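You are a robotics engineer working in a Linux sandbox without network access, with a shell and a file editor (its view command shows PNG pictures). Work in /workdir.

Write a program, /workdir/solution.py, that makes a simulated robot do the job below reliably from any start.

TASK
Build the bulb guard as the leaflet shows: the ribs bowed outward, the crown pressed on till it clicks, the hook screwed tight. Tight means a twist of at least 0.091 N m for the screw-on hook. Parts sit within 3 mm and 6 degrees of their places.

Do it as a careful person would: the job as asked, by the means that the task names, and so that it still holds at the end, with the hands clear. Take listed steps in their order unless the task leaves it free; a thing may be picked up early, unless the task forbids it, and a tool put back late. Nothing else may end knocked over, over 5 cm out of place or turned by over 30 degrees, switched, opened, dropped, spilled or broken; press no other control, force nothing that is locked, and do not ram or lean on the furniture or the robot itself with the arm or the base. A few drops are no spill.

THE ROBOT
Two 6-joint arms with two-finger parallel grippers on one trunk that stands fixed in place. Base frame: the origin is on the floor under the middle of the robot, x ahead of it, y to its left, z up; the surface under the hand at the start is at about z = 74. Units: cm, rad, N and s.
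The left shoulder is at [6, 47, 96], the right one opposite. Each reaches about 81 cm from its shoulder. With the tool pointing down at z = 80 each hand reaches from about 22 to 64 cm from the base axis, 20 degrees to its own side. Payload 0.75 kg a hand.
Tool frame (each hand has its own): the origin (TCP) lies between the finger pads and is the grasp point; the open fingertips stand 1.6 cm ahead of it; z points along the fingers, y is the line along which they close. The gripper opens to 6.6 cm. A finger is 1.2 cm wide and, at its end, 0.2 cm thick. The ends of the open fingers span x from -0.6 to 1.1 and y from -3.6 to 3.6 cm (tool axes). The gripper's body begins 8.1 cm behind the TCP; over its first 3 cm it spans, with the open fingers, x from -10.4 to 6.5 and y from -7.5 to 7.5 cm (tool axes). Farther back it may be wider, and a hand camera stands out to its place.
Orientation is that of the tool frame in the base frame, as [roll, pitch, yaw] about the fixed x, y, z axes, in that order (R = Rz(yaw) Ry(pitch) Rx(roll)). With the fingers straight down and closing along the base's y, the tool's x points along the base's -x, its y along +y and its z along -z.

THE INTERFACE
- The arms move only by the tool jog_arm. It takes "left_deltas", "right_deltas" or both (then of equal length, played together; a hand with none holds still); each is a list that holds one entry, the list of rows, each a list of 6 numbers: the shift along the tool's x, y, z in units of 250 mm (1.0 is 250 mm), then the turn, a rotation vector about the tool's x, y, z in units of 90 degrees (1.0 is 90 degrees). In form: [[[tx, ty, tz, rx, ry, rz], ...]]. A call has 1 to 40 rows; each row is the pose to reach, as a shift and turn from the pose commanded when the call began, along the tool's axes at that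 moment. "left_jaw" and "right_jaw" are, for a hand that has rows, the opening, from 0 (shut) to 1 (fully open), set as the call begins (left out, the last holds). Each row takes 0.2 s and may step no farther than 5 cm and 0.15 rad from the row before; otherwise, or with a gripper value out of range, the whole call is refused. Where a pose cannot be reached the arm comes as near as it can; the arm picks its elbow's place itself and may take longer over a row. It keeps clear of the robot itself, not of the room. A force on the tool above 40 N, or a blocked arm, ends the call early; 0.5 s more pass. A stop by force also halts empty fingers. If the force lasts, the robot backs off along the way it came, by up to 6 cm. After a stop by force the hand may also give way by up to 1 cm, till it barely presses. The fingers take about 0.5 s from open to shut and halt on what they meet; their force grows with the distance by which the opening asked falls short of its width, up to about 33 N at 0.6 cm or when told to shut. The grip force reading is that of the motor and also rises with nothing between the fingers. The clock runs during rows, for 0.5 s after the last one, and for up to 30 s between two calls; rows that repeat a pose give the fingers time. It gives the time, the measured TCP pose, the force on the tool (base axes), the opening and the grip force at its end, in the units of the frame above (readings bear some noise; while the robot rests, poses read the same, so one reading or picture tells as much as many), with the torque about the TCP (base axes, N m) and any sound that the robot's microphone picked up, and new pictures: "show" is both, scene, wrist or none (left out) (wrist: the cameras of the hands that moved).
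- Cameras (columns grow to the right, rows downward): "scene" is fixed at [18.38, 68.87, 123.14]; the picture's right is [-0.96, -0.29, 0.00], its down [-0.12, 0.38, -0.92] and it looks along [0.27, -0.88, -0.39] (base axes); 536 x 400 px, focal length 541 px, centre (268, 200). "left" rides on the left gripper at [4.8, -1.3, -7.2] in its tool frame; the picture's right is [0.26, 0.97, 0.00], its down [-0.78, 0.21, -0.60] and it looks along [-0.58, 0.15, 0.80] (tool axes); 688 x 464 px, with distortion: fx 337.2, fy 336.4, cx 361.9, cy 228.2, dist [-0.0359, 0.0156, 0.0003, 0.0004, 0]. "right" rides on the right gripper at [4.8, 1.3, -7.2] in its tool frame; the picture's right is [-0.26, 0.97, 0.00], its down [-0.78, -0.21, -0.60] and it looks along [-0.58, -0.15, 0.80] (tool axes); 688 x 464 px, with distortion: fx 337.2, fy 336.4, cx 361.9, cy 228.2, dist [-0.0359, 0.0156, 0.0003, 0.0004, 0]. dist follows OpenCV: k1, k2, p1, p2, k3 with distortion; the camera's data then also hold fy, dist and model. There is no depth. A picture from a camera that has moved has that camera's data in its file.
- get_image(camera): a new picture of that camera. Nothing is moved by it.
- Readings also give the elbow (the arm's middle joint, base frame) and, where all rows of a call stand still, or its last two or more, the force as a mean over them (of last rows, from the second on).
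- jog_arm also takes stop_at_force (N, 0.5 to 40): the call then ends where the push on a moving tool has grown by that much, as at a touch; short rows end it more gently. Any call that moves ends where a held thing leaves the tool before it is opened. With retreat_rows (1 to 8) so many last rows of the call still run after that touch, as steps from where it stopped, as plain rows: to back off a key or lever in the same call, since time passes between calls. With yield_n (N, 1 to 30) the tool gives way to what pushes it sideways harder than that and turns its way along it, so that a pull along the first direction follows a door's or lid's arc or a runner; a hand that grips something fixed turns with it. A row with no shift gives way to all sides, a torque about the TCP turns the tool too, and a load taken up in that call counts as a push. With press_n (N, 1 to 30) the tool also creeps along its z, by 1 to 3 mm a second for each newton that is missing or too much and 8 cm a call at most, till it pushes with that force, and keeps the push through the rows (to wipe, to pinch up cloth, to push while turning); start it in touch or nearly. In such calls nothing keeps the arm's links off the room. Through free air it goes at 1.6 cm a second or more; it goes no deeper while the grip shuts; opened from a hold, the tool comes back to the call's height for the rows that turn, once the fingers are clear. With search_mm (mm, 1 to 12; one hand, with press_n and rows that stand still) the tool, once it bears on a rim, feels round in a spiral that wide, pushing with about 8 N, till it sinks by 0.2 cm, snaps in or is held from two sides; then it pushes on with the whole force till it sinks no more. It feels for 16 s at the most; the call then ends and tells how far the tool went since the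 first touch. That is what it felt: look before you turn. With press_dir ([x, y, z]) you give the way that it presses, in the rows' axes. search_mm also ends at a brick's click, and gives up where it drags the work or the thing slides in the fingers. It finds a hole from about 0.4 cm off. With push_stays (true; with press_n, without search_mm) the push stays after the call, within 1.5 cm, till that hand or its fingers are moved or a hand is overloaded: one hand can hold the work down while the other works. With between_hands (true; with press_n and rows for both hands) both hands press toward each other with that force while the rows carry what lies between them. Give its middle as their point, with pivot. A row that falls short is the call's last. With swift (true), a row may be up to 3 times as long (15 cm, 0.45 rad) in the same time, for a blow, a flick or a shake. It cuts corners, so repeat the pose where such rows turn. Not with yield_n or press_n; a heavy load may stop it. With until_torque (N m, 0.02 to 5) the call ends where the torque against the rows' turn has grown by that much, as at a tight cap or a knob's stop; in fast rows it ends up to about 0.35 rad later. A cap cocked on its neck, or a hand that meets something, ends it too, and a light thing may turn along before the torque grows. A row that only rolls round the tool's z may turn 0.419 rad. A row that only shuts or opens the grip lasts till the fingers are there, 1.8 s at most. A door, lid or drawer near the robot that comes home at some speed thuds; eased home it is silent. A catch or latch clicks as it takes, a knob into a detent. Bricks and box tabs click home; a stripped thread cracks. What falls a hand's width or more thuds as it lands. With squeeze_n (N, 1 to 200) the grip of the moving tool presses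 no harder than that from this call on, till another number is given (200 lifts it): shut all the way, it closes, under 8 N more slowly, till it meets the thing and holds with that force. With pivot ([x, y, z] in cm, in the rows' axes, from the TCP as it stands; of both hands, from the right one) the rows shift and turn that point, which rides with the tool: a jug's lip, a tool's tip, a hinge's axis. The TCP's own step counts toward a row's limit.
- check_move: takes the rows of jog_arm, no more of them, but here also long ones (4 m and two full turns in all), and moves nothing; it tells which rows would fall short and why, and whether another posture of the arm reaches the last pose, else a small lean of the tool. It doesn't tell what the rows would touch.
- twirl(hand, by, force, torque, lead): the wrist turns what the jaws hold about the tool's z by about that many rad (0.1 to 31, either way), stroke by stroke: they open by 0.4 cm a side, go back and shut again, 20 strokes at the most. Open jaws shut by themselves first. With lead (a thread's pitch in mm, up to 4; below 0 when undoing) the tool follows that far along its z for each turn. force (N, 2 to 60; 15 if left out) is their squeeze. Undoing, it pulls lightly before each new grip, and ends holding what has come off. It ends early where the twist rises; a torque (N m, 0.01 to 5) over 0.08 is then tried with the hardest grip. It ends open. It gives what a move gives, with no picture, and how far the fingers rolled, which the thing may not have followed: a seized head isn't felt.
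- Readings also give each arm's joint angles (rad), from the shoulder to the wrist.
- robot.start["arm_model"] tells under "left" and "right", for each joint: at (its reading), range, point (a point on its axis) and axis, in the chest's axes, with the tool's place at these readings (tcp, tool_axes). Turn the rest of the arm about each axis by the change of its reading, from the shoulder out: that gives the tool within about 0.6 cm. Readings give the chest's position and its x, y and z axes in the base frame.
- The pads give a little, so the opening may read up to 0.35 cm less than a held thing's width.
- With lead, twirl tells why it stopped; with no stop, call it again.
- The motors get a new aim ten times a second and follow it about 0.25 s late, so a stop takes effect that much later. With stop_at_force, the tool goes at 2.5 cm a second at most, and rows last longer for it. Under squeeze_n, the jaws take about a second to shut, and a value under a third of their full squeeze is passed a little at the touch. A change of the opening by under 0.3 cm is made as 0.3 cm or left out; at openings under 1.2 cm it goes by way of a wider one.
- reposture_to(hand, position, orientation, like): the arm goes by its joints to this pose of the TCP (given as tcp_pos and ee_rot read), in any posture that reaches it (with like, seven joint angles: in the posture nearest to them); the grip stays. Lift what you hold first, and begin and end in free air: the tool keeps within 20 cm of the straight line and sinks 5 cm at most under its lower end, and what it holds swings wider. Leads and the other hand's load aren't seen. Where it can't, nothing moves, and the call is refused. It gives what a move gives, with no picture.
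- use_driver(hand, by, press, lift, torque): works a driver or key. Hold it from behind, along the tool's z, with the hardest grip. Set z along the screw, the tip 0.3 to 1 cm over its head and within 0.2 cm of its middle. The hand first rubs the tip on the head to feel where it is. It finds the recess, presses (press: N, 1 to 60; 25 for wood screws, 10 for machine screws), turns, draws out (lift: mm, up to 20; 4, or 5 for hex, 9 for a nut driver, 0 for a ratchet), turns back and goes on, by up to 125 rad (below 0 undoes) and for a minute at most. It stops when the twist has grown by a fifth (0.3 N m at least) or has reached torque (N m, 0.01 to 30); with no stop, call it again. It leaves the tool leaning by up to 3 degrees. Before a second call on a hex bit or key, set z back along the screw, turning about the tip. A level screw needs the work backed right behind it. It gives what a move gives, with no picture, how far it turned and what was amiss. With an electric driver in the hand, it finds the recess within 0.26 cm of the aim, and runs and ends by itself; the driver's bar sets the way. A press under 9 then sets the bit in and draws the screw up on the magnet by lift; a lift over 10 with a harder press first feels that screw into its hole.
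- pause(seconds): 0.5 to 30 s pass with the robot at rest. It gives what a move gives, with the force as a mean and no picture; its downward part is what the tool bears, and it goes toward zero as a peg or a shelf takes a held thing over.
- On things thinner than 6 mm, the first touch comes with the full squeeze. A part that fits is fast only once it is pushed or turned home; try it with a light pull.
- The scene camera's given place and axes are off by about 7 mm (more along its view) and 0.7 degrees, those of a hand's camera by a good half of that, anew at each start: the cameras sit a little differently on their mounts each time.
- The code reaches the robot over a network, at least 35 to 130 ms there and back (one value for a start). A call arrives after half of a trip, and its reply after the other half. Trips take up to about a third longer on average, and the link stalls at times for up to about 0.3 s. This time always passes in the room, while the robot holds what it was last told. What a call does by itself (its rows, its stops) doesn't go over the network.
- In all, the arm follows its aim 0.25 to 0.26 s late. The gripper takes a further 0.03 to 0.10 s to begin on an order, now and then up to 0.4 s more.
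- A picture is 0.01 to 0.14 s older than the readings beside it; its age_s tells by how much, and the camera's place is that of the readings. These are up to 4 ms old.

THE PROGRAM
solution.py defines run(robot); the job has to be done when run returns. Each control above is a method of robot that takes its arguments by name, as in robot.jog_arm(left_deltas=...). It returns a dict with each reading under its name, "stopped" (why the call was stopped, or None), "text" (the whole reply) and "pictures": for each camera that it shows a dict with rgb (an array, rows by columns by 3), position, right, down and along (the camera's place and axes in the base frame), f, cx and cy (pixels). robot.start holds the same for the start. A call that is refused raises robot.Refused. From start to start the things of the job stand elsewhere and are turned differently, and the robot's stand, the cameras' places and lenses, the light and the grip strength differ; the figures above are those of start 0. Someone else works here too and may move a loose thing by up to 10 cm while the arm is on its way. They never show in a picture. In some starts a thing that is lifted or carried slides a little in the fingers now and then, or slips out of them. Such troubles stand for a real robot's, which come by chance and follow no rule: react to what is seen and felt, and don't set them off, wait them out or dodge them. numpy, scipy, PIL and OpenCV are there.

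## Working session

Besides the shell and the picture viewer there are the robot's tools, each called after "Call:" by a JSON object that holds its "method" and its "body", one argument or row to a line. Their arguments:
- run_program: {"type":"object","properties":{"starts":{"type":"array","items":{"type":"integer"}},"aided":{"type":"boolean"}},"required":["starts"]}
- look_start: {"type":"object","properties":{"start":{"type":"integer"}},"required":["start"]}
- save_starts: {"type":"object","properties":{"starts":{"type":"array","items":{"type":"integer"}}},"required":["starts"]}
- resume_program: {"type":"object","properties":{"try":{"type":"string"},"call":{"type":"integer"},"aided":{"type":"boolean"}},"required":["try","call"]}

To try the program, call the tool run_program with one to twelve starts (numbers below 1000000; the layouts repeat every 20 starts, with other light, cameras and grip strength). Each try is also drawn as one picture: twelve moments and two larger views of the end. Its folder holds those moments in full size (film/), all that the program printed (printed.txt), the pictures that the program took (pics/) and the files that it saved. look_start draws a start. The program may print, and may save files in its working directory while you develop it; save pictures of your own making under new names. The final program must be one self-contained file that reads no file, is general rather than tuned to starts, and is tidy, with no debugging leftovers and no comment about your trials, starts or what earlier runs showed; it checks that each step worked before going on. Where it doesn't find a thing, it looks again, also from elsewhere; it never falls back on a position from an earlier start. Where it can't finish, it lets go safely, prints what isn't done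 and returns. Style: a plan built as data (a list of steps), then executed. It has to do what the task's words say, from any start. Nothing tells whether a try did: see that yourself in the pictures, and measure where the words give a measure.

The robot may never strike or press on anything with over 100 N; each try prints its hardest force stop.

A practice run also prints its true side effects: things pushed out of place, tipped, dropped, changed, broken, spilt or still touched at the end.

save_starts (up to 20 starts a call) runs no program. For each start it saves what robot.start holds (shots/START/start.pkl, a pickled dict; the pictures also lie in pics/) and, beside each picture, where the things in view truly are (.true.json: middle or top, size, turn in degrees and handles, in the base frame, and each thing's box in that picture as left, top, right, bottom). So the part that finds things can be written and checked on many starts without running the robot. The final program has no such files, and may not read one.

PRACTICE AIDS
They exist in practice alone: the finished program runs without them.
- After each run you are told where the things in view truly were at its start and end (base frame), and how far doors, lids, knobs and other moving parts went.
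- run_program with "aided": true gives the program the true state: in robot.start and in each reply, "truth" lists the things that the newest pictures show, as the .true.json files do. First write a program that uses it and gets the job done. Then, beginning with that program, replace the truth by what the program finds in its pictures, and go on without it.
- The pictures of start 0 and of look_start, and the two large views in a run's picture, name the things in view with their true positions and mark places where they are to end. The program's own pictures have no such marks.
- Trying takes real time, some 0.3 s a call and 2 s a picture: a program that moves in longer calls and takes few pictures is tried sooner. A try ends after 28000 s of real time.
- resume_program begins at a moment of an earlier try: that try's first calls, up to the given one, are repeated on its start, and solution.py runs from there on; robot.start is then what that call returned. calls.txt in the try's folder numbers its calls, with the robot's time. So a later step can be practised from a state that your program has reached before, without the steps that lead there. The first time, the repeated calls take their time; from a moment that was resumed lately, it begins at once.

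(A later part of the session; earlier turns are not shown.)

```bash
cd /workdir; cat src/e_cell.py
```

```text
# ---------------------------------------------------------------- the robot in its cell

def debug(*a, show=False):  # DEBUG
    text = " ".join(str(np.round(x, 2)) if isinstance(x, (float, np.ndarray)) else str(x) for x in a)  # DEBUG
    open("debug.txt", "a").write(text + "\n")  # DEBUG
    if show: print(text)  # DEBUG

FOUND, ABSENT = 0.6, 0.45  # shares of a thing's outline
NUDGED, TUMBLED = spread(0.6, yaw=6), spread(0.6, 0.6, 6, 6)
SLIDING = np.array([0.15, 0.03, 0.45, 1 * DEG, 4 * DEG, 4 * DEG])
TURNS = {"collar": range(0, 360, 20), "hook": range(0, 360, 30)}
FALLEN = {"rib": [shift(z=0.5) @ about("x", side) @ shift(-1.2, 0, -7) for side in (90, -90)],
          "hook": [shift(z=1.25) @ about("x", 103) @ about("z", side) @ shift(z=-1.1) for side in (0, 180)]}
LEAFLET = np.array(list(itertools.product([0], np.arange(-36, 37, 2.0), np.arange(0, 29, 2.0))))
LEAFLET[:, 0] = 18.5 + 0.4 * LEAFLET[:, 2]
STAND = np.vstack([list(itertools.product([12, 15, 18], np.arange(-40, 41, 2.0), [78, 81, 83.5]))]
                  + [circle(11.5, z, 30) + (6, y, 0) for y in (47, -47) for z in range(84, 101, 4)])
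HAND_BOXES = np.array([[[-4.0, -7.5, -16], [4.0, 7.5, -8.1]], [[-10.4, -3.5, -16], [6.5, 3.5, -8.1]],
                       [[3.0, -3.3, -10], [6.8, 3.3, -6.5]], [[-4.0, -4.0, -24], [4.0, 4.0, -16]]])
HAND_CLOUD = np.vstack([list(itertools.product(*np.linspace(low, high, 6).T)) for low, high in HAND_BOXES]
                       + [finger_mesh(FULL_OPENING).cloud[::6]])
LEVERS = np.array([40, 40, 30, 15, 20, 5])
DETOURS = [((0, 0, 0), ())] + sorted(
    (((out * np.cos(a), out * np.sin(a), up), stations) for up in (0, 3, 7, 12, 18) for out in (0, 4, 8, 14)
     for a in np.arange(8 if out else 1) * np.pi / 4 for stations in ((0.5,), (0, 1), (0,), (1,))
     if up or out), key=lambda detour: np.linalg.norm(np.multiply(detour[0], (1.5, 1.5, 1))))


def agreement(seen, names=None):
    """How well these things, by default all but the fingers, were found on the whole."""
    names = set(seen) - set(HANDS) if names is None else set(seen) & set(names)
    shares = np.array([(seen[name][0], np.sqrt(seen[name][1])) for name in names])
    return np.average(shares[:, 0], weights=shares[:, 1]) if names else 0.0


def length(seen, names):
    return sum(seen[name][1] for name in names if name in seen)


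class Obstacles:
    def __init__(self, points, floor, load):
        self.points, self.floor, self.load = points, floor, load
        self.tree = cKDTree(points)

    def for_body(self, tool):
        points = apply(inverse(tool), self.points)[:, None]
        outside = np.maximum(np.maximum(HAND_BOXES[:, 0] - points, points - HAND_BOXES[:, 1]), 0)
        return min(np.sqrt((outside**2).sum(2).min()), apply(tool, HAND_CLOUD[:648])[:, 2].min() - self.floor)

    def for_fingers(self, tool, opening):
        x, y, z = apply(inverse(tool), self.points).T
        back, across = np.clip(TIP[2] - z, 0, 7), np.abs(y) - opening / 2
        outside = [np.maximum(-0.14 - 0.355 * back - x, x - 0.86 - 0.196 * back),
                   np.maximum(0.08 * back - across, across - 0.2 - 0.42 * back), np.maximum(z - TIP[2], -8.1 - z)]
        return np.linalg.norm(np.maximum(outside, 0), axis=0).min()

    def clearance(self, tool, opening):
        load = apply(tool, np.vstack([self.load, TIP]))
        return min(self.for_body(tool), self.for_fingers(tool, opening), self.tree.query(load)[0].min(),
                   load[:, 2].min() - self.floor)


class Cell:
    def __init__(self, robot):
        self.robot, start = robot, robot.start
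        self.belief = Belief({hand: Chain(start["arm_model"][hand], start["chest position"]) for hand in HANDS})
        self.read(start)
        self.arms = {hand: Arm(self, hand) for hand in HANDS}
        self.mounts, self.restlessness, self.pictures, self.seen, self.heard = {}, {}, [], {}, ""
        for hand in HANDS:
            camera = Picture(start["pictures"][hand], hand + " camera")
            self.mounts[hand] = inverse(self.belief.where(hand)) @ camera.read
            self.belief.put(hand + " camera", hand, self.mounts[hand], spread(0.3, 0.4, 0.4, 0.4))

    def read(self, reply):
        self.reply = reply
        for hand, chain in self.belief.chains.items():
            tool = pose(Rotation.from_euler("xyz", reply[hand + "_ee_rot"]).as_matrix(), reply[hand + "_tcp_pos"])
            self.belief.moved(hand, chain.solve(tool, np.array(reply[hand + "_joint angles"])[JOINTS])[0])
            self.belief.opening[hand] = reply[hand + "_grip_width"]

    def call(self, control, **arguments):
        reply = getattr(self.robot, control)(**arguments)
        self.heard += str(reply.get("heard") or "")
        if "left_tcp_pos" in reply:
            self.read(reply)
        return reply

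    def picture(self, camera):
        picture = Picture(self.call("get_image", camera=camera)["pictures"][camera], camera + " camera")
        if camera in HANDS:
            tool = picture.read @ inverse(self.mounts[camera])
            self.belief.moved(camera, self.belief.chains[camera].solve(tool, self.belief.angles[camera])[0])
        return picture

    def holder(self, name):
        return self.belief.parent[name] if self.belief.parent[name] in HANDS else None

    def look(self, *cameras):
        """Updates the belief from new pictures; returns for each thing in view whether it is as believed."""
        for arm in self.arms.values():
            arm.relax()
        self.pictures = [self.picture(camera) for camera in cameras]
        belief = self.belief
        for name in belief.things():
            belief.loosen(name, self.restlessness.get(name, spread()))
        before = belief.snapshot()
        seen = belief.fit(self.pictures)
        if agreement(seen) < 0.8:
            plain = belief.snapshot()
            belief.restore(before)
            again = belief.fit(self.pictures, rough=[(belief.family("board"), 40)])
            if agreement(again) > agreement(seen):
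                seen = again
            else:
                belief.restore(plain)
        astray = [name for name, (share, count) in seen.items() if share < FOUND and count >= 12]
        if astray:
            belief.restore(before)
            seen.update(belief.fit(self.pictures, without=astray))
        for root in sorted({belief.root(name) for name in astray} - {"board", "holders", *HANDS}):
            if agreement(seen, belief.family(root)) < 0.7:
                seen.update(self.trace(root, seen))
        for name in astray:
            if kind(name) == "rib" and belief.parent[name] == "collar" and seen[name][0] < FOUND:
                seen.update(self.trace(name, seen))
        self.seen = seen
        return {name: agreement(seen, belief.family(name)) > ABSENT
                for name in belief.things() if length(seen, belief.family(name)) >= 12}

    def guesses(self, name):
        """Where a part may have got to, each with its doubt and the pixels to search; and in which pictures."""
        local, hand = self.belief.local[name], self.holder(name)
        own = [picture for picture in self.pictures if kind(picture.camera) == hand]
        turns = (0, 20, -20, 40, -40) if name in TURNS else (0,)
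        if own:
            return [(shift(*TIP) @ about("y", tip) @ shift(*-TIP) @ shift(z=0.3) @ local @ about("z", turn), SLIDING, 26)
                    for tip in (0, 8, -8, 17, -17, 27, -27) for turn in turns], own
        if kind(name) == "rib" and not hand and tilt(local) < 20:
            return [(local @ about("y", tip), spread(0.03, 0.03, 2, 2), 4) for tip in (0, 3, -3, 6, -6)], self.pictures
        sigma = TUMBLED if hand or tilt(local) > 5 else NUDGED + 2 * self.restlessness.get(name, spread())
        return [(local @ about("z", turn), scale * sigma, span)
                for turn in turns[:3] for scale, span in ((0.4, 10), (1, 24), (2, 50))], self.pictures

    def trace(self, name, seen):
        """Looks for a part near where it was believed: nudged where it stands, or slid in the fingers."""
        belief = self.belief
        before, family, (guesses, pictures) = belief.snapshot(), belief.family(name), self.guesses(name)
        best = (max(FOUND + 0.1, agreement(seen, family) + 0.1), {}, before)
        local = belief.local[name]  # DEBUG
        for guess, sigma, span in guesses:
            belief.local[name] = guess
            belief.loosen(name, sigma)
            seen = belief.fit(pictures, rough=[(family, span)])
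            if agreement(seen, family) > best[0] and length(seen, family) >= 12:
                best = (agreement(seen, family), {other: seen[other] for other in family if other in seen},
                        belief.snapshot())
            belief.restore(before)
            if best[0] > 0.85:
                break
        belief.restore(best[2])
        debug("trace", name, self.holder(name), bool(best[1]), round(best[0], 2), untwist(inverse(local) @ belief.local[name]) / spread(1, 1, 1, 1), "call", self.n, show=bool(self.holder(name)))  # DEBUG
        return best[1]

    def which(self, name, parent, poses, sigma, least=FOUND, span=None):
        """Which of these poses the newest pictures show a part in, if any; the belief then holds it."""
        belief = self.belief
        before = belief.snapshot()
        best = (least, None, before)
        for number, local in enumerate(poses):
            belief.put(name, parent, local, sigma)
            family = belief.family(name)
            seen = belief.fit(self.pictures, rough=[(family, span)] if span else ())
            if agreement(seen, family) > best[0] and length(seen, family) >= belief.unhidden(self.pictures[0], name) / 2:
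                best = (agreement(seen, family), number, belief.snapshot())
            belief.restore(before)
        belief.restore(best[2])
        return best[1]

    def spot(self, name, anyhow=False):
        """Searches the newest picture for a part that stands on the board; anyhow, also propped up or fallen."""
        belief, picture = self.belief, self.pictures[0]
        grid = [np.arange(-half - 2, half + 2, 0.4) for half in BOARD_HALF]
        belief.missing.add(name)
        if name in PROBES:
            top = next((part for part in ("crown", "hoop") if part in belief.local and belief.root(part) == name), name)
            raised = shift(z=belief.where(top, name)[2, 3]) if top != name else np.eye(4)
            for score, place in belief.scan(picture, PROBES[top], "board", [raised], *grid):
                poses = [place @ inverse(raised) @ about("z", turn) for turn in TURNS.get(name, [0])]
                for sigma in ([spread(0.5, yaw=15 * (name in TURNS))] + [2 * TUMBLED] * anyhow) * bool(score > 0.4):
                    if self.which(name, "board", poses, sigma, 0.8, 10) is not None:
                        return True
        if anyhow and kind(name) in FALLEN:
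            stances = [about("z", turn) @ stance for stance in FALLEN[kind(name)] for turn in range(0, 360, 6)]
            for score, place in belief.scan(picture, PROBES["fallen " + kind(name)], "board", stances, *grid):
                poses = [place @ shift(1.2 * (name != "hook")) @ about("z", turn) @ shift(-1.2 * (name != "hook"))
                         for turn in range(0, 360, 45)]
                if score > 0.3 and self.which(name, "board", poses, TUMBLED, 0.75, 10) is not None:
                    return True
        return False

    def obstacles(self, hand, ignore=()):
        belief = self.belief
        names = [name for name in belief.things() if name != "board" and name not in ignore]
        held = [name for name in names if belief.rides_on(name, hand)]
        points = [apply(belief.where(name), MESHES[kind(name)].cloud) for name in names if name not in held]
        points += [apply(belief.where("board"), LEAFLET), STAND]
        points += [apply(belief.where(other), HAND_CLOUD) for other in HANDS if other not in (hand, *ignore)]
        load = [apply(belief.where(name, hand), MESHES[kind(name)].cloud[::2]) for name in held]
        return Obstacles(np.vstack(points), belief.where("board")[2, 3], np.vstack(load + [np.zeros((0, 3))]))

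    def travel(self, hand, goal, opening=None, pace=2.5):
        """Takes a hand through free air, around whatever stands in the way."""
        arm, room = self.arms[hand], self.obstacles(hand)
        start, end = arm.angles, arm.joints_for(goal, lean=LEAN)
        if end is None:
            raise Trouble(f"the {hand} arm cannot reach {np.round(goal[:3, 3])}")
        width = max(arm.opening, opening or 0)
        tight = np.array([0.85 * room.clearance(arm.tool_at(q), width) for q in (start, end)])
        best = (0.0, None)
        for offset, stations in DETOURS:
            guesses = [start + t * (end - start) for t in stations]
            way = [start] + [arm.joints_for(shift(*offset) @ arm.tool_at(q), q, 4 * LEAN) for q in guesses] + [end]
            if any(q is None for q in way):
                continue
            share = np.inf
            for q in np.vstack([np.linspace(a, b, int(np.abs(b - a) @ LEVERS) + 2)[1:] for a, b in zip(way, way[1:])]):
                wanted = np.clip((tight + 0.2 * np.abs(q - [start, end]) @ LEVERS).min(), 0.05, 2.5)
                share = min(share, room.clearance(arm.tool_at(q), width) / wanted)
                if share <= best[0]:
                    break
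            else:
                best = (share, way[1:])
            if best[0] >= 1:
                break
        if best[0] < 0.5:
            raise Trouble(f"the {hand} hand has no free way to {np.round(goal[:3, 3])}")
        return arm.follow(best[1], pace=pace, opening=opening)
```

```bash
cd /workdir; cat src/f_hands.py
```

```text
# ---------------------------------------------------------------- handling parts

SIDE = {"left": 1, "right": -1}
OTHER = {"left": "right", "right": "left"}
LOOSE = ("collar", "crown", "hoop", "bush", "hook")
RIBS = [f"rib {k + 1}" for k in range(6)]
IN_HAND = np.array([0.01, 0.003, 0.02, 0.05 * DEG, 0.05 * DEG, 0.1 * DEG])
GRIPPED = np.array([0.1, 0.2, 0.05, 2 * DEG, 1 * DEG, 2 * DEG])
RADIUS = {"collar": 3.9, "bush": 2.5, "hoop": 5.9, "crown": 4.3, "hook": 1.7, "rib": 0.0}
KEEP_AWAY = {"bush": 7.5, "hoop": 13.0, "crown": 14.5, "hook": 14.0}  # from where the guard is built
VANTAGES = [(30, (58, 48, 70, 35), (0, 30, -30, 60)), (36, (75, 62, 50), (50, -50, 0))]  # distance, steeps, sides


class NoGrip(Trouble):
    """No hand can take a part in a way that suits its goal."""


def pinch(at, yaw, lean=0.0):
    """The tool pose with the fingertips at this point, leaning about the line along which they close."""
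    return upright(at, yaw, lean) @ shift(*-TIP)


def grips(at, every, yaws=(0,)):
    """Tool poses all around a part, each with its lean."""
    return [(about("z", turn) @ shift(z=0.008 * abs(lean)) @ pinch(at, yaw, lean), abs(lean))
            for turn in range(0, 360, every) for yaw in yaws for lean in (0, 8, -8, 16, -16, 26, -26)]


def side_grips(points, every, slants):
    """Tool poses all around a part's length, slanted by so much from its axis."""
    return [(shift(*at) @ about("z", turn) @ about("y", slant) @ pinch((0, 0, -0.25), yaw), abs(slant - slants[0]))
            for at in points for turn in range(0, 360, every) for slant in slants for yaw in (0, 180)]


def turned(place, every):
    return [place @ about("z", turn) for turn in range(0, 360, every)]


def flat(local):
    return shift(*local[:2, 3]) @ about("z", heading(local))


# What the opening may read in a hold, how far the fingers open for it, and the grips in the part's frame.
Grasp = namedtuple("Grasp", "narrowest widest opening grips")
RIB_GRIP = pinch((0.75, 0, 11.2), 0)
GRASP = {"collar": Grasp(1.45, 1.95, 3.6, grips((3.0, 0, 0.45), 30, (90, -90))),
         "bush": Grasp(3.65, 4.2, 5.8, grips((0, 0, 1.7), 30)),
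         "rib": Grasp(0.65, 1.15, 3.0, [(RIB_GRIP, 0)]),
         "hoop": Grasp(0.12, 0.55, 2.4, grips((5.74, 0, 0.5), 60, (90, -90))),
         "crown": Grasp(2.0, 2.5, 4.2, grips((0, 0, 1.45), 30)),
         "hook": Grasp(2.15, 2.7, 4.6, grips((-0.24, 0, 0.22), 180)),
         "guard": Grasp(2.0, 2.5, 4.2, grips((0, 0, 14.5), 30)),
         "fallen rib": Grasp(0.2, 1.15, 2.4, side_grips([(2.2, 0, 8.1), (0, 0, 1.5)], 90, (90, 75, 105, 60, 120))),
         "fallen hook": Grasp(2.15, 2.7, 4.4, side_grips([(0, 0, 0.6)], 15, (58, 52, 64)))}


class Handler(Cell):
    """Finds parts, picks them up and sets them down."""

    def __init__(self, robot):
        super().__init__(robot)
        self.site, self.clicked = np.eye(4), False
        self.haunts = {}  # for each part, the places from or to which it has been carried

    def rest(self, hand):
        goal = upright((26, 28 * SIDE[hand], self.belief.where("board")[2, 3] + 27), -25 * SIDE[hand])
        if not self.arms[hand].load and np.linalg.norm(self.arms[hand].tool[:3, 3] - goal[:3, 3]) > 4:
            self.travel(hand, goal)

    def view(self, hand, target, distance, steeps=(80, 65, 50), sides=(0, 30, -30, 60, -60)):
        """Brings a free hand's camera to where it sees this point ahead of its fingertips."""
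        arm, room = self.arms[hand], self.obstacles(hand)
        aim = self.mounts[hand] @ about("x", 17)
        outward = np.arctan2(*(target - arm.chain.points[0])[1::-1]) / DEG
        for steep, side in itertools.product(steeps, sides):
            camera = shift(*target) @ about("z", outward + side - 90) @ about("x", -90 - steep) @ shift(z=-distance)
            goal = camera @ about("z", 180) @ inverse(aim)
            if room.clearance(goal, FULL_OPENING) > 3 and arm.joints_for(goal) is not None:
                self.travel(hand, goal, FULL_OPENING)
                return True
        return False

    def lose(self, name, why):
        self.belief.missing.add(name)
        raise Trouble(f"the {name} {why}")

    def find(self, name):
        """Looks for a part, first where it was last known and then all along the board."""
        belief = self.belief
        near = np.clip(belief.where(name, "board")[:2, 3], (-8, -30), (8, 30)) if name in belief.local else (0, 0)
        spots = sorted(itertools.product((-7, 7), (-28, -10, 10, 28)), key=lambda spot: abs(spot[1] - near[1]))
        for number, (x, y) in enumerate([near, near] + spots):
            target = apply(belief.where("board"), (x, y, 2))
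            free = sorted((hand for hand in HANDS if not self.arms[hand].load), key=lambda hand: -SIDE[hand] * target[1])
            hand = free[-1] if number == 1 and abs(target[1]) < 12 else free[0]
            self.rest(OTHER[hand])
            if self.view(hand, target, *VANTAGES[number % 2]):
                self.look(hand)
                if any(self.which(name, parent, [local], spread(0.15, 0.3, 3, 3), 0.75, 8) is not None
                       for parent, local in self.haunts.get(name, {}).items()) or self.spot(name, anyhow=True):
                    debug("found", name, belief.parent[name], belief.local[name][:3, 3], tilt(belief.local[name]), "view", number, show=True)  # DEBUG
                    return
        raise Trouble(f"the {name} is nowhere to be seen")

    def back_off(self, arm):
        """Opens a hand unless it carries a part, and draws it away from what it is close to."""
        name = arm.load
        if name:
            arm.grip(0.0)
        if name and arm.opening < 0.12:
            self.disown(name)
        if not arm.load:
            arm.grip(arm.opening + 1.0)
        for _ in range(3):
            if self.obstacles(arm.hand).clearance(arm.tool, arm.opening) < 1.2:
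                arm.move(shift(z=1.5) @ arm.tool if arm.load else arm.tool @ shift(z=-2), 5 * LEAN, pace=0.7)

    def disown(self, name):
        self.belief.put(name, "board", flat(self.belief.where(name, "board")), spread())
        self.belief.missing.add(name)
        self.restlessness.pop(name, None)

    def recover(self):
        """Gets the hands clear and finds again what has gone astray."""
        belief = self.belief
        if "board" not in belief.things():
            return
        for arm in sorted(self.arms.values(), key=lambda arm: -arm.tool[2, 3]):
            self.back_off(arm)
            name = arm.load
            if name and (not self.look(arm.hand).get(name, True) or tilt(belief.local[name]) < 140):
                self.shed(name)
        if "collar" in belief.things() and not self.holder("collar"):
            belief.put("collar", "board", flat(belief.local["collar"]), spread(0.3, yaw=3))
        for name in sorted(belief.missing, key=lambda name: name != "collar"):
            self.find(name)

    def has_fallen(self, name):
        return kind(name) in FALLEN and not self.holder(name) and tilt(self.belief.where(name)) > 45

    def grasp(self, name):
        if name == "collar" and self.clicked:
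            return GRASP["guard"]
        return GRASP["fallen " + kind(name) if self.has_fallen(name) else kind(name)]

    def best_grip(self, hand, name, candidates, goals):
        """The worth, grip and goal that best suit both the part where it is and the part at that goal."""
        arm, room, here = self.arms[hand], self.obstacles(hand, [*self.belief.family(name), OTHER[hand]]), self.belief.where(name)

        def worth(tool):
            if arm.spare(shift(z=2.5) @ tool) < -0.8 or tool[2, 2] > -0.5:
                return -np.inf
            body = min(room.for_body(shift(z=z) @ tool) for z in (0, 3))
            fingers = room.for_fingers(tool, self.grasp(name).opening)
            q = arm.joints_for(shift(z=2.5) @ tool, lean=LEAN) if body > 0.8 and fingers > 0.15 else None
            if q is None:
                return -np.inf
            return min(body, 4) + 3 * min(fingers, 1) + min(arm.room(q), 2 * arm.spare(tool) - 1, 2.5) - 0.3 * abs(q[5])

        ranked = sorted(((0 if self.holder(name) else worth(here @ grip) - lean / 8), k)
                        for k, (grip, lean) in enumerate(candidates))
        best = (-np.inf, None, None)
        for at_start, k in ranked[::-1]:
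            if at_start + 8.5 <= best[0] or np.isinf(at_start):
                break
            for goal in goals:
                total = at_start + worth(goal @ candidates[k][0])
                if total > best[0]:
                    best = (total, candidates[k][0], goal)
        return best

    def take(self, name, goals, most_lean=90):
        """Picks a part up with the hand and grip that suit one of its goals best; returns hand and goal."""
        belief, hand = self.belief, self.holder(name)
        if hand:
            options = {hand: self.best_grip(hand, name, [(belief.where(hand, name), 0)], goals)}
        else:
            candidates = [(grip, lean) for grip, lean in self.grasp(name).grips if lean <= most_lean]
            options = {hand: self.best_grip(hand, name, candidates, goals) for hand in HANDS}
        hand = max(options, key=lambda hand: options[hand][0])
        _, grip, goal = options[hand]
        if grip is None:
            raise NoGrip(f"no hand has a grip on the {name}")
        if not self.holder(name):
            self.rest(OTHER[hand])
            self.close_on(hand, name, grip)
            self.haunts.setdefault(name, {}).setdefault(belief.parent[name], belief.local[name])
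            belief.attach(name, hand, GRIPPED)
            self.restlessness[name] = IN_HAND
            self.arms[hand].move(shift(z=2.5) @ self.arms[hand].tool, 2 * LEAN, pace=0.7)
            self.look(hand)
        return hand, goal

    def fetch(self, name, goals, most_lean=90):
        """Takes a part; one that lies awkwardly is first set down at a better place."""
        if self.has_fallen(name):
            self.park(name)
        try:
            return self.take(name, goals, most_lean)
        except NoGrip:
            self.park(name)
            return self.take(name, goals, most_lean)

    def close_on(self, hand, name, grip):
        """Comes down on a part, looking on the way, and shuts the fingers on it."""
        arm, belief, grasp = self.arms[hand], self.belief, self.grasp(name)
        hover = max(z for z in (2.5, 4.0, 6.0) if z == 2.5 or arm.spare(shift(z=z) @ belief.where(name) @ grip) > 1)
        for height in (hover, 2.4, 0.0):
            goal = shift(z=height) @ belief.where(name) @ grip
            if height == hover:
                self.travel(hand, goal, grasp.opening)
            else:
                arm.move(goal, pace=1.0)
                arm.settle(apply(goal, TIP), 0.15)
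            if not self.look(hand).get(name, height == 0):
                if self.holder(name):
                    raise Trouble(f"the {hand} camera does not see the {name} in the other hand")
                self.lose(name, "is not where it was")
        arm.settle(apply(belief.where(name) @ grip, TIP), 0.15)
        arm.grip(0.0, rows=5)
        if not grasp.narrowest < arm.opening < grasp.widest:
            raise Trouble(f"the {hand} hand did not get the {name} (opening {arm.opening} cm)")

    def hand_over(self, name):
        """Holds a rib up, so that the other hand can take it by its top."""
        belief, giver = self.belief, self.arms[self.holder(name)]
        taker, held = self.arms[OTHER[giver.hand]], belief.where(giver.hand, name)
        room = self.obstacles(giver.hand, [taker.hand])

        def worth(place):
            given = giver.joints_for(place @ held)
            taken = None if given is None else taker.joints_for(shift(z=6) @ place @ RIB_GRIP)
            if taken is None:
                return -np.inf
            return min(giver.room(given), taker.room(taken), room.clearance(place @ held, 3), 4) - abs(given[3])

        height = belief.where("board")[2, 3] + 12
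        place = max((shift(x, y * SIDE[giver.hand], height) @ about("z", turn)
                     for x in (27, 33) for y in (-6, 6, 12) for turn in range(0, 360, 20)), key=worth)
        self.travel(giver.hand, place @ held)
        self.look(giver.hand)
        belief.loosen(giver.hand, spread(0.5, 0.5, 1, 1))
        self.close_on(taker.hand, name, RIB_GRIP)
        belief.attach(name, taker.hand, GRIPPED)
        giver.grip(2.6)
        giver.move(giver.tool @ shift(z=-5), pace=1.0)
        self.rest(giver.hand)
        self.look(taker.hand)

    def bring(self, name, onto, seat, heights, cameras=()):
        """Brings a held part to these heights over its seat on another thing, looking at each of them."""
        belief, hand = self.belief, self.holder(name)
        arm = self.arms[hand]
        if onto != "board":
            self.haunts[name][onto] = seat
        for height in heights:
            goal = shift(z=height) @ belief.where(onto) @ seat @ belief.where(hand, name)
            if np.linalg.norm(untwist(inverse(arm.tool) @ goal) * (1, 1, 1, 10, 10, 10)) > 3.8:
                self.travel(hand, goal)
            else:
                arm.move(goal, pace=1.0)
                arm.settle(apply(goal, arm.point))
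            self.check(name, onto, cameras)

    def check(self, name, onto, cameras):
        """Looks whether a held part, and what it is to go on, are as believed."""
        seen, base = self.look(self.holder(name), *cameras), self.belief.root(onto)
        if not seen.get(name, True):
            raise Trouble(f"the {name} has shifted in the fingers")
        if base != "board" and not seen.get(base, True):
            self.lose(base, "is not where it was")

    def sink(self, name, onto, seat, depth, attempts, is_home, mouth=lambda: 0, cameras=()):
        """Touches a held part down lightly around an opening, so far over its seat, till it is home."""
        belief, hand = self.belief, self.holder(name)
        arm = self.arms[hand]

        def place(x, y, z):
            return belief.where(onto) @ seat @ shift(x, y, z)

        def offset():
            return (inverse(seat) @ belief.where(name, onto))[:3, 3]

        # An arm that is held up by what it touches slides away from its shoulder.
        outward = (place(0, 0, 0)[:3, 3] - arm.chain.points[1]) @ place(0, 0, 0)[:3, :2]
        slides, stalls = [0.15 * outward / np.linalg.norm(outward)], 0
        for attempt in attempts:
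            reached = min(offset()[2], depth)
            if reached < depth - 0.3 and stalls < 2:
                aim, stalls = np.zeros(2), stalls + 1
                arm.move(place(0, 0, reached - 0.3) @ belief.where(hand, name), pace=0.2, free=False)
            else:
                around = 0.02 * np.sqrt(attempt) * np.array([np.cos(2.4 * attempt), np.sin(2.4 * attempt)])
                aim, stalls, reached = mouth() + around - 0.6 * np.mean(slides, 0), 0, depth
                arm.move(place(*aim, depth + 0.4) @ belief.where(hand, name), pace=0.5, free=False)
                arm.settle(place(*aim, depth + 0.3)[:3, 3])
            first = aim  # DEBUG
            while reached > -0.1:
                arm.nudge(place(*aim, max(reached - 0.35, -0.2))[:3, 3], pace=0.2, free=False)
                if offset()[2] > reached - 0.15:
                    break
                reached = offset()[2]
                aim = aim * (reached > depth - 0.3)
            landed = offset()  # DEBUG
            self.check(name, onto, cameras)
            debug("sink", name, hand, attempt, "aim", first, "landed", landed, "seen", offset(), "tilt", untwist(inverse(seat) @ belief.where(name, onto))[3:] / DEG, "mouth", mouth(), "call", self.n)  # DEBUG
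            if is_home(offset()):
                return True
            if offset()[2] > depth - 0.3:
                slides.append(np.clip(offset()[:2] - aim, -0.3, 0.3))
        return False

    def let_go(self, name, parent, local, sigma, opening):
        """Opens the hand on a part that now rests at this pose, draws back and looks whether it does."""
        belief, hand = self.belief, self.holder(name)
        arm = self.arms[hand]
        arm.grip(opening)
        self.restlessness.pop(name)
        belief.put(name, parent, local, sigma)
        top = max(apply(belief.where(other), MESHES[kind(other)].cloud)[:, 2].max()
                  for other in belief.family(belief.root(name)))
        arm.move(shift(z=max(top + 1.0 - apply(arm.tool, TIP)[2], 3.0)) @ arm.tool, 4 * LEAN, pace=1.0)
        if not self.look(hand).get(name, False):
            self.lose(name, "is not where it was let go")

    def put_down(self, name, goal):
        """Stands a held part on the board."""
        arm, belief = self.arms[self.holder(name)], self.belief
        seat = inverse(belief.where("board")) @ goal
        self.bring(name, "board", seat, (2.4, 0.6))
        arm.nudge((belief.where("board") @ seat)[:3, 3] - (0, 0, 0.2), pace=0.3, free=False)
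        self.let_go(name, "board", flat(belief.where(name, "board")), spread(0.15, yaw=2), arm.opening + 1.6)

    def free_spot(self, name, hands, height=9.0):
        """A place on the board for a part: near it, free, and within easy reach of one of these hands."""
        belief, radius = self.belief, RADIUS[kind(name)]
        board, here = belief.where("board"), belief.where(name, "board")[:2, 3]
        others = np.vstack([apply(belief.where(other, "board"), MESHES[kind(other)].cloud)
                            for other in belief.things() if other not in (name, "board")])
        low, tall = cKDTree(others[:, :2]), cKDTree(np.vstack([others[others[:, 2] > 8, :2], [[99, 99]]]))

        def worth(spot):
            reach = max(self.arms[hand].spare(board @ upright((*spot, height))) for hand in hands)
            margins = (low.query(spot)[0] - radius - 2, tall.query(spot)[0] - (8 if radius else 4), reach - 1.5,
                       np.linalg.norm(spot - self.site[:2, 3]) - KEEP_AWAY.get(name, 0), 1.5)
            return min(margins) - 0.03 * np.linalg.norm(spot - here)

        spots = itertools.product(*[np.arange(radius + 3 - half, half - radius - 3) for half in BOARD_HALF])
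        return board @ shift(*max(np.array(list(spots)), key=worth))

    def park(self, name):
        """Moves a part to a free place on the board; one that has fallen over is stood up there."""
        stance, place = np.eye(4), self.belief.where(name)
        if self.has_fallen(name):
            axis = np.cross(place[:3, 2], (0, 0, 1))
            stance = pose(rotation(axis / np.linalg.norm(axis) * (tilt(place) - 18) * DEG) @ place[:3, :3], (0, 0, 0.5))
        spot = self.free_spot(name, [self.holder(name)] if self.holder(name) else HANDS)
        self.put_down(name, self.take(name, [goal @ stance for goal in turned(spot, 30)])[1])

    def shed(self, name):
        """Lets a part go just over a free place, however it hangs in the fingers."""
        belief, hand = self.belief, self.holder(name)
        arm, place = self.arms[hand], belief.where(name)
        lowest = apply(place, MESHES[kind(name)].cloud)[:, 2].min()
        step = self.free_spot(name, [hand], arm.tool[2, 3] - lowest + 3)[:3, 3] - (*place[:2, 3], lowest)
        self.travel(hand, shift(*step) @ shift(z=2.5) @ arm.tool)
        arm.move(shift(z=-2.1) @ arm.tool, pace=0.4, free=False)
        arm.grip(arm.opening + 1.6)
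        self.disown(name)
        arm.move(shift(z=6) @ arm.tool, 5 * LEAN, pace=1.0)
```

```bash
cd /workdir; cat src/g_job.py src/h_plan.py
```

```text
# ---------------------------------------------------------------- the job

# Heights over the collar's underside, and over the crown's.
BUSH_SEAT, RIB_SEAT, HOOP_SEAT, CROWN_SEAT, RIB_TOP = 0.4, 0.25, 7.02, 13.05, 14.05
BOSS_TOP, STUD_TOP = 2.53, 3.33
NUT_GRIP = 1.9  # the TCP's height over the hook's underside
SLOT_AZIMUTHS = (30, 90, 150, 210)  # in the order in which the left hand fills them; the right one mirrors it
PITCH = 0.14
RIM_GRIPS = [about("z", gap) @ shift(3.6, 0, 0.62) @ about("z", askew) @ about("x", side) @ pinch((0, 0, 0), 0, -90)
             for gap in range(30, 360, 60) for askew in (0, 12, -12, 24, -24) for side in (90, -90)]
JOSTLED, PINCHED = spread(0.05, yaw=0.5), spread(0.1, 0.05, 0.7, 1)
TIGHT = 0.21  # N m as read at the wrist, where some of it is friction


def is_seated(offset):
    return offset[2] < 0.25


class Builder(Handler):
    def __init__(self, robot):
        super().__init__(robot)
        self.turner, self.rim = None, None

    def find_board(self):
        """Finds the jig board, and with it how each arm's readings differ from the truth."""
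        belief = self.belief
        for hand, arm in self.arms.items():
            arm.reposture(arm.joints_for(upright((30, 24 * SIDE[hand], 109))))
        before = belief.snapshot()
        for (x, y, z), hands in itertools.product([(37, 22, 107), (34, 16, 110), (41, 26, 108)], (HANDS, HANDS[::-1])):
            for hand in hands:
                arm = self.arms[hand]
                arm.follow([arm.joints_for(upright((x, y * SIDE[hand], z), 0, -20))], pace=3, opening=FULL_OPENING)
                arm.relax()
                picture = self.picture(hand)
                belief.fit([picture], without=belief.things(), rough=[([hand], 30)])
                if hand == hands[0]:
                    stances = [shift(z=76) @ about("z", yaw) for yaw in range(-15, 16, 3)]
                    grid = np.arange(30, 62.0), np.arange(-25, 26.0)
                    belief.put("board", None, belief.scan(picture, PROBES["board"], None, stances, *grid)[0][1],
                               spread(4, 1, 0, 5))
                    belief.put("holders", "board", np.eye(4), spread())
                    for name, spot in zip(RIBS, HOLDERS):
                        self.haunts[name] = {"board": shift(*spot) @ about("y", 3.2)}
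                        belief.put(name, "board", self.haunts[name]["board"], spread(0.03, 0.02, 1, 1))
                if agreement(belief.fit([picture], rough=[(belief.things(), 50)])) < 0.7:
                    belief.restore(before)
                    break
            else:
                return
        raise Trouble("the jig board was not found")

    def survey(self):
        belief = self.belief
        if "board" not in belief.things():
            self.find_board()
        for hand, y in (("left", 12), ("right", -12), ("left", 22), ("right", -22)):
            if self.view(hand, apply(belief.where("board"), (0, y, 0)), 34):
                self.look(hand)
                for name in LOOSE:
                    if name not in belief.things():
                        self.spot(name)
                self.rest(hand)
            if hand == "right" and not belief.missing:
                return
        self.recover()

    def in_the_way(self, site):
        return [name for name, distance in KEEP_AWAY.items() if self.belief.parent[name] == "board"
                and np.linalg.norm(self.belief.where(name, "board")[:2, 3] - site[:2, 3]) < distance]

    def set_collar(self):
        """Stands the collar where both hands reach their slots from straight above."""
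        board = self.belief.where("board")

        def worth(site):
            spare = [arm.spare(board @ site @ about("z", SIDE[hand] * azimuth) @ shift(SLOT_RADIUS, 0, 3.2) @ RIB_GRIP)
                     for hand, arm in self.arms.items() for azimuth in SLOT_AZIMUTHS[:3]]
            spare.append(self.arms["right"].spare(board @ site @ upright((0, 0, 19.4))) + 0.3)
            return min(*spare, 2.5) - 0.6 * len(self.in_the_way(site)) - 0.02 * np.linalg.norm(site[:2, 3])

        if not self.holder("collar"):
            self.site = max((shift(x, y) for x in np.arange(-11.4, 0.1) for y in np.arange(-15, 15.1, 0.25)), key=worth)
            for name in sorted(self.in_the_way(self.site) + [arm.load for arm in self.arms.values() if arm.load],
                               key=lambda name: not self.holder(name)):
                if self.holder(name) or name in self.in_the_way(self.site):
                    self.park(name)
        self.put_down("collar", self.take("collar", turned(board @ self.site @ about("z", 30), 60))[1])
        self.restlessness["collar"] = JOSTLED

    def is_fitted(self, name):
        return self.belief.parent[name] == "collar"

    def seat_for(self, name, onto, seats, most_lean=90):
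        """Fetches a part; returns the hand and the seat, of those on the other thing, that suits its grip."""
        goals = [self.belief.where(onto) @ seat for seat in seats]
        hand, goal = self.fetch(name, goals, most_lean)
        return hand, next(seat for seat, other in zip(seats, goals) if other is goal)

    def set_bush(self):
        if self.is_fitted("bush"):
            return
        _, seat = self.seat_for("bush", "collar", turned(shift(z=BUSH_SEAT), 30))
        self.bring("bush", "collar", seat, (3.0, 1.9))
        if not self.sink("bush", "collar", seat, COLLAR_TOP - BUSH_SEAT, range(10), is_seated):
            raise Trouble("the bush did not go into the collar")
        self.let_go("bush", "collar", seat, spread(0.03, 0.03, 0.3), 5.4)

    def seat_of(self, rib):
        return about("z", 60 * round(heading(self.belief.where(rib, "collar")) / 60)) @ shift(SLOT_RADIUS, 0, RIB_SEAT)

    def free_slot(self, hand):
        """The seat in the next empty slot on this hand's side."""
        taken = [heading(self.seat_of(rib)) for rib in RIBS if self.is_fitted(rib)]
        for azimuth in SLOT_AZIMUTHS + (270, 330):
            turn = 60 * round((SIDE[hand] * azimuth - heading(self.belief.where("collar"))) / 60)
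            if all(abs(wrapped(turn - other)) > 30 for other in taken):
                return about("z", turn) @ shift(SLOT_RADIUS, 0, RIB_SEAT)

    def set_rib(self, name):
        belief = self.belief
        if self.is_fitted(name):
            return
        if self.has_fallen(name):
            self.take(name, [belief.where(name)])
            self.hand_over(name)
        seat = self.free_slot(self.holder(name) or max(HANDS, key=lambda hand: SIDE[hand] * belief.where(name)[1, 3]))
        hand, _ = self.take(name, [belief.where("collar") @ seat])
        arm = self.arms[hand]
        for attempts in np.split(np.arange(24), 3):
            # Against plain wood the camera sees exactly where the rib's foot hangs.
            hanging = self.free_spot(name, [hand], 16) @ about("z", heading(belief.where(name, "board"))) @ shift(z=3)
            self.travel(hand, hanging @ belief.where(hand, name))
            belief.loosen(name, spread(0.05, 0.1, 1, 0.3))
            self.check(name, "board", ())
            self.bring(name, "collar", seat, (3.0, 2.1))
            if self.sink(name, "collar", seat, COLLAR_TOP - RIB_SEAT, attempts, is_seated):
                self.draw_collar_back(name, seat)
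                return self.let_go(name, "collar", seat @ about("y", 2.7), spread(0.03, 0.03, 1.5, 1.5), 1.9)
            arm.move(shift(z=1.8) @ arm.tool, pace=0.7)
        raise Trouble(f"the {name} did not go into its slot")

    def draw_collar_back(self, rib, seat):
        """Slides the collar back to its site by the rib that the hand still holds in it."""
        belief, arm = self.belief, self.arms[self.holder(rib)]
        stray = np.r_[(belief.where("board") @ self.site - belief.where("collar"))[:2, 3], 0]
        if 0.8 < np.linalg.norm(stray) < 3:
            arm.move(shift(*stray) @ arm.tool, pace=0.3, free=False)
            belief.put("collar", "board", flat(belief.where(rib, "board") @ inverse(seat)), spread(0.2, yaw=2))
            arm.nudge((belief.where("collar") @ seat)[:3, 3] - (0, 0, 0.1), pace=0.2, free=False)
            self.check(rib, "collar", ())
            debug("drawn", stray, belief.where(rib, "collar")[:3, 3] - seat[:3, 3], (belief.where("board") @ self.site - belief.where("collar"))[:2, 3])  # DEBUG

    def set_hoop(self):
        belief = self.belief
        if self.is_fitted("hoop"):
            return
        hand, over = self.seat_for("hoop", "collar", turned(shift(z=RIB_TOP - 0.8) @ about("z", 30), 60))
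        x, y = (over @ belief.where(hand, "hoop"))[:2, 3]
        seat = about("z", heading(over) - wrapped(np.arctan2(y, x) / DEG - 30, 60)) @ shift(z=HOOP_SEAT)
        self.bring("hoop", "collar", seat, np.array([RIB_TOP + 1.5, 12.2, 10.8, 10.0]) - HOOP_SEAT)
        for name in RIBS:
            belief.put(name, "collar", self.seat_of(name) @ about("y", 0.7), spread(0.03, 0.03, 1.5, 1.5))
        self.let_go("hoop", "collar", seat, spread(0.1, 0.15, 1.5), 1.0)

    def watch(self, hand, height):
        """Turns a free hand's camera on the guard at this height."""
        if not self.view(hand, apply(self.belief.where("collar"), (0, 0, height)), 25, steeps=(20, 30, 10, 40, 50)):
            raise Trouble(f"the {hand} camera cannot see the guard")

    def set_crown(self):
        belief = self.belief
        if self.clicked:
            return
        hand, seat = self.seat_for("crown", "collar", turned(shift(z=CROWN_SEAT), 30))
        arm, cameras = self.arms[hand], [OTHER[hand]]

        def rib_tops():
            return np.mean([apply(inverse(seat) @ belief.local[rib], (0.48, 0, 13.8))[:2] for rib in RIBS], 0)

        self.bring("crown", "collar", seat, (2.6,))
        self.watch(OTHER[hand], RIB_TOP - 3)
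        self.restlessness.update({rib: spread(tip=0.4) for rib in RIBS})
        self.bring("crown", "collar", seat, (2.5, 1.8), cameras)
        self.heard = ""
        if not self.sink("crown", "collar", seat, RIB_TOP - CROWN_SEAT, range(8),
                         lambda offset: offset[2] < 0.65 and np.linalg.norm(offset[:2]) < 0.35, rib_tops, cameras):
            raise Trouble("the crown did not go over the ribs' tips")
        for force in (5, 10, 18, 26):
            if "snap" not in self.heard:
                arm.press(force)
                debug("crown press", force, self.heard, (inverse(seat) @ belief.where("crown", "collar"))[:3, 3])  # DEBUG
        if "snap" not in self.heard:
            raise Trouble("the crown did not click")
        self.clicked = True
        for rib in RIBS:
            belief.put(rib, "collar", self.seat_of(rib), spread(0.03, 0.03, 0.5, 1))
            self.restlessness.pop(rib)
        belief.loosen("collar", 3 * JOSTLED)
        self.let_go("crown", "collar", seat, spread(0.05, 0.05, 0.3), 4.0)

    def reach_rim(self, hand):
        """Brings a hand's open fingers around the crown's rim, from the side and between two ribs."""
        belief, arm = self.belief, self.arms[hand]
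        self.rest(hand)
        room = self.obstacles(hand, ["crown"])

        def worth(grip):
            tools = [belief.where("collar") @ grip @ shift(z=back) for back in (0, -5)]
            angles = [arm.joints_for(tool) for tool in tools]
            if any(q is None for q in angles):
                return -np.inf
            return (min(*map(arm.room, angles), 2) + min(*map(room.for_body, tools), 3)
                    + 2 * min(room.for_fingers(tools[0], 2.8), 1) - 0.3 * abs(angles[0][3]))

        self.rim = max((shift(*belief.local["crown"][:3, 3]) @ grip for grip in RIM_GRIPS), key=worth)
        self.travel(hand, belief.where("collar") @ self.rim @ shift(z=-5), 2.8)
        for back in (2, 0):
            if not self.look(*HANDS).get("collar", False):
                self.lose("collar", "is not where it was")
            arm.move(belief.where("collar") @ self.rim @ shift(z=-back), pace=1.0)
        self.restlessness["collar"] = PINCHED

    def pinch_rim(self, hand):
        arm = self.arms[hand]
        self.look(*HANDS)
        arm.settle(apply(self.belief.where("collar") @ self.rim, TIP), 0.12)
        arm.grip(0.0, rows=5)
        if not 0.9 < arm.opening < 1.4:
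            raise Trouble(f"the {hand} hand did not get the crown's rim")

    def has_bitten(self, arm):
        """Lifts the hook a little; says whether the guard hangs from it."""
        belief, hand = self.belief, arm.hand
        self.arms[OTHER[hand]].grip(3.2)
        self.look(*HANDS)
        standing, hanging, low = belief.where("collar", "board"), belief.where("collar", hand), belief.where("hook")[:3, 3]
        gap = belief.where("hook", "crown")[2, 3]
        arm.settle(low + [0, 0, 0.65], 0.2)
        rise = belief.where("hook")[2, 3] - low[2]
        self.pictures = [self.picture(camera) for camera in HANDS]
        seen = self.which("collar", "board", [standing, belief.where(hand, "board") @ hanging], spread(0.15, 0.15, 1, 1))
        debug("pull", seen, rise, gap, belief.where("hook", "crown")[2, 3], show=True)  # DEBUG
        if seen is None or belief.where("hook", "crown")[2, 3] - gap > rise / 2:
            return False
        arm.settle(low, 0.15)
        belief.put("collar", "board", flat(standing), spread(0.2, 0.1, 1, 2))
        return True

    def straighten_hook(self, hand):
        """Sets a hook down again that does not lie along the axis about which the hand rolls."""
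        held = self.belief.where("hook", hand)
        if np.linalg.norm(held[:2, 3] - (0.1, 0)) > 0.3 or tilt(held) < 175:
            debug("askew", held[:3, 3], tilt(held), show=True)  # DEBUG
            self.recover()
            self.rest(OTHER[hand])
            self.park("hook")
            raise Trouble("the hook sat askew in the fingers")

    def start_hook(self):
        """Sets the hook on the steadied crown's stud and turns it till the thread bites."""
        belief = self.belief
        over_stud = belief.where("collar") @ upright((0, 0, CROWN_SEAT + STUD_TOP + NUT_GRIP + 1))
        if self.holder("collar") or not self.holder("hook") and min(arm.spare(over_stud) for arm in self.arms.values()) < 0:
            self.set_collar()
        if not self.holder("hook"):
            self.find("hook")
            debug("hook yaw", heading(belief.where("hook", "board")))  # DEBUG
        hand, seat = self.seat_for("hook", "crown", turned(shift(z=STUD_TOP - 1.5), 30), most_lean=0)
        arm = self.arms[hand]
        self.straighten_hook(hand)
        roll = arm.chain.solve(belief.where("crown") @ seat @ belief.where(hand, "hook"), arm.angles)[0] @ arm.chain.roll
        seat = seat @ shift(z=1.5) @ about("z", (roll + 2.6) / DEG)
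        self.bring("hook", "crown", seat, (1.8,))
        self.reach_rim(OTHER[hand])
        for _ in range(4):
            self.pinch_rim(OTHER[hand])
            self.bring("hook", "crown", seat, (0.9,), [OTHER[hand]])
            self.straighten_hook(hand)
            self.sink("hook", "crown", seat, 0.0, range(3),
                      lambda offset: offset[2] < 0.15 and np.linalg.norm(offset[:2]) < 0.2, cameras=[OTHER[hand]])
            arm.press(4, roll=5.2)
            self.look(*HANDS)
            debug("rolled", (inverse(seat) @ belief.where("hook", "crown"))[:3, 3], tilt(belief.where("hook", "crown")), self.heard)  # DEBUG
            if self.has_bitten(arm):
                self.turner = hand
                self.restlessness.pop("hook")
                return self.note_hook(STUD_TOP - PITCH / 2, belief.where("hook", hand))
            arm.roll(-5.2, 0.3)
        raise Trouble("the hook's thread did not bite")

    def note_hook(self, height, held):
        turn = about("z", heading(self.belief.where(self.turner, "crown") @ held))
        self.belief.put("hook", "crown", shift(z=height) @ turn, spread(0.02, 0.1, 0.3, 8))

    def is_tight(self, arm):
        """Turns on slowly; says whether the twist rose as it does where the hook is home."""
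        for _ in range(9):
            aim = arm.aim + 0.08 * arm.chain.roll
            if arm.send([(arm.aim + aim) / 2] + [aim] * 6)[arm.hand + "_wrist_torque"][2] > TIGHT:
                return True
        return False

    def tighten_hook(self):
        """Runs the hook down by half turns while the other hand steadies the crown."""
        belief, hand = self.belief, self.turner
        arm, grasp = self.arms[hand], GRASP["hook"]
        if arm.opening > grasp.widest:
            self.close_on(hand, "hook", max((grip for grip, lean in grasp.grips if not lean),
                                            key=lambda grip: (belief.where("hook", hand) @ grip)[0, 0]))
            self.reach_rim(OTHER[hand])
        self.pinch_rim(OTHER[hand])
        standing = flat(belief.where("collar", "board")) @ shift(*belief.local["crown"][:3, 3])
        height = belief.local["hook"][2, 3]
        for stroke in range(18):
            if arm.angles @ arm.chain.roll > 1.0:
                arm.grip(5.0)
                arm.roll(-np.pi, 0.4)
                self.look(hand)
                nut = [apply(crown, (0, 0, height + NUT_GRIP - PITCH / 4))
                       for crown in (belief.where("crown"), belief.where("board") @ standing)]
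                arm.settle(np.mean(nut, 0) + arm.tool[:3, :3] @ TIP, 0.15)
                arm.grip(0.0, rows=4)
                height = max(height - PITCH / 2, BOSS_TOP)
            if not grasp.narrowest < arm.opening < grasp.widest:
                raise Trouble("the fingers have lost the hook's nut")
            held = belief.where("hook", hand)
            stopped = arm.roll(2.2 - arm.angles @ arm.chain.roll, 0.1, until_torque=0.1)["stopped"]
            if stopped and self.is_tight(arm):
                debug("strokes", stroke, arm.opening, show=True)  # DEBUG
                return self.note_hook(BOSS_TOP, held)
            self.note_hook(height, held)
        raise Trouble("the hook did not come tight")

    def withdraw(self):
        """Opens the hands and takes them clear, the upper one first."""
        for arm in sorted(self.arms.values(), key=lambda arm: -arm.tool[2, 3]):
            if arm.load:
                self.shed(arm.load)
            arm.grip(arm.opening + 2.5)
            if self.obstacles(arm.hand).clearance(arm.tool, arm.opening) < 2.5:
                arm.move(arm.tool @ shift(z=-5.5), 5 * LEAN, pace=1.0)
            self.rest(arm.hand)

    def inspect(self):
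        """Looks whether the guard stands on the board with every part in its place."""
        belief, shown = self.belief, set()
        belief.put("collar", "board", flat(belief.local["collar"]), spread(0.3, yaw=3))
        self.restlessness["collar"] = JOSTLED
        for hand in HANDS:
            if self.view(hand, apply(belief.where("collar"), (0, 0, 9)), 30, steeps=(35, 45, 25, 55)):
                shown |= {name for name, right in self.look(hand).items() if right}
                debug("inspect", {n: round(float(v[0]), 2) for n, v in self.seen.items()}, belief.local["hook"][2, 3])  # DEBUG
                self.rest(hand)
            if shown >= set(belief.family("collar")):
                return
        raise Trouble("not seen in place: " + ", ".join(sorted(set(belief.family("collar")) - shown)))
# ---------------------------------------------------------------- the plan

PLAN = [
    ("find the jig board and the parts", Builder.survey),
    ("stand the collar within reach of both hands", Builder.set_collar),
    ("seat the bush in the collar", Builder.set_bush),
    *[(f"stand {name} in a slot, bowed outward", Builder.set_rib, name) for name in RIBS],
    ("lower the hoop over the ribs", Builder.set_hoop),
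    ("press the crown on till it clicks", Builder.set_crown),
    ("start the hook on the crown's stud", Builder.start_hook),
    ("screw the hook tight", Builder.tighten_hook),
    ("take the hands clear", Builder.withdraw),
    ("look the finished guard over", Builder.inspect),
]
TRIES = 6


def carry_out(builder, text, action, *arguments):
    """Does one step of the plan, recovering and trying again where it goes wrong."""
    for attempt in range(TRIES):
        try:
            if attempt:
                builder.recover()
            action(builder, *arguments)
            return True
        except (Trouble, builder.robot.Refused) as trouble:
            print(f"{text}: {trouble}")
    return False
```

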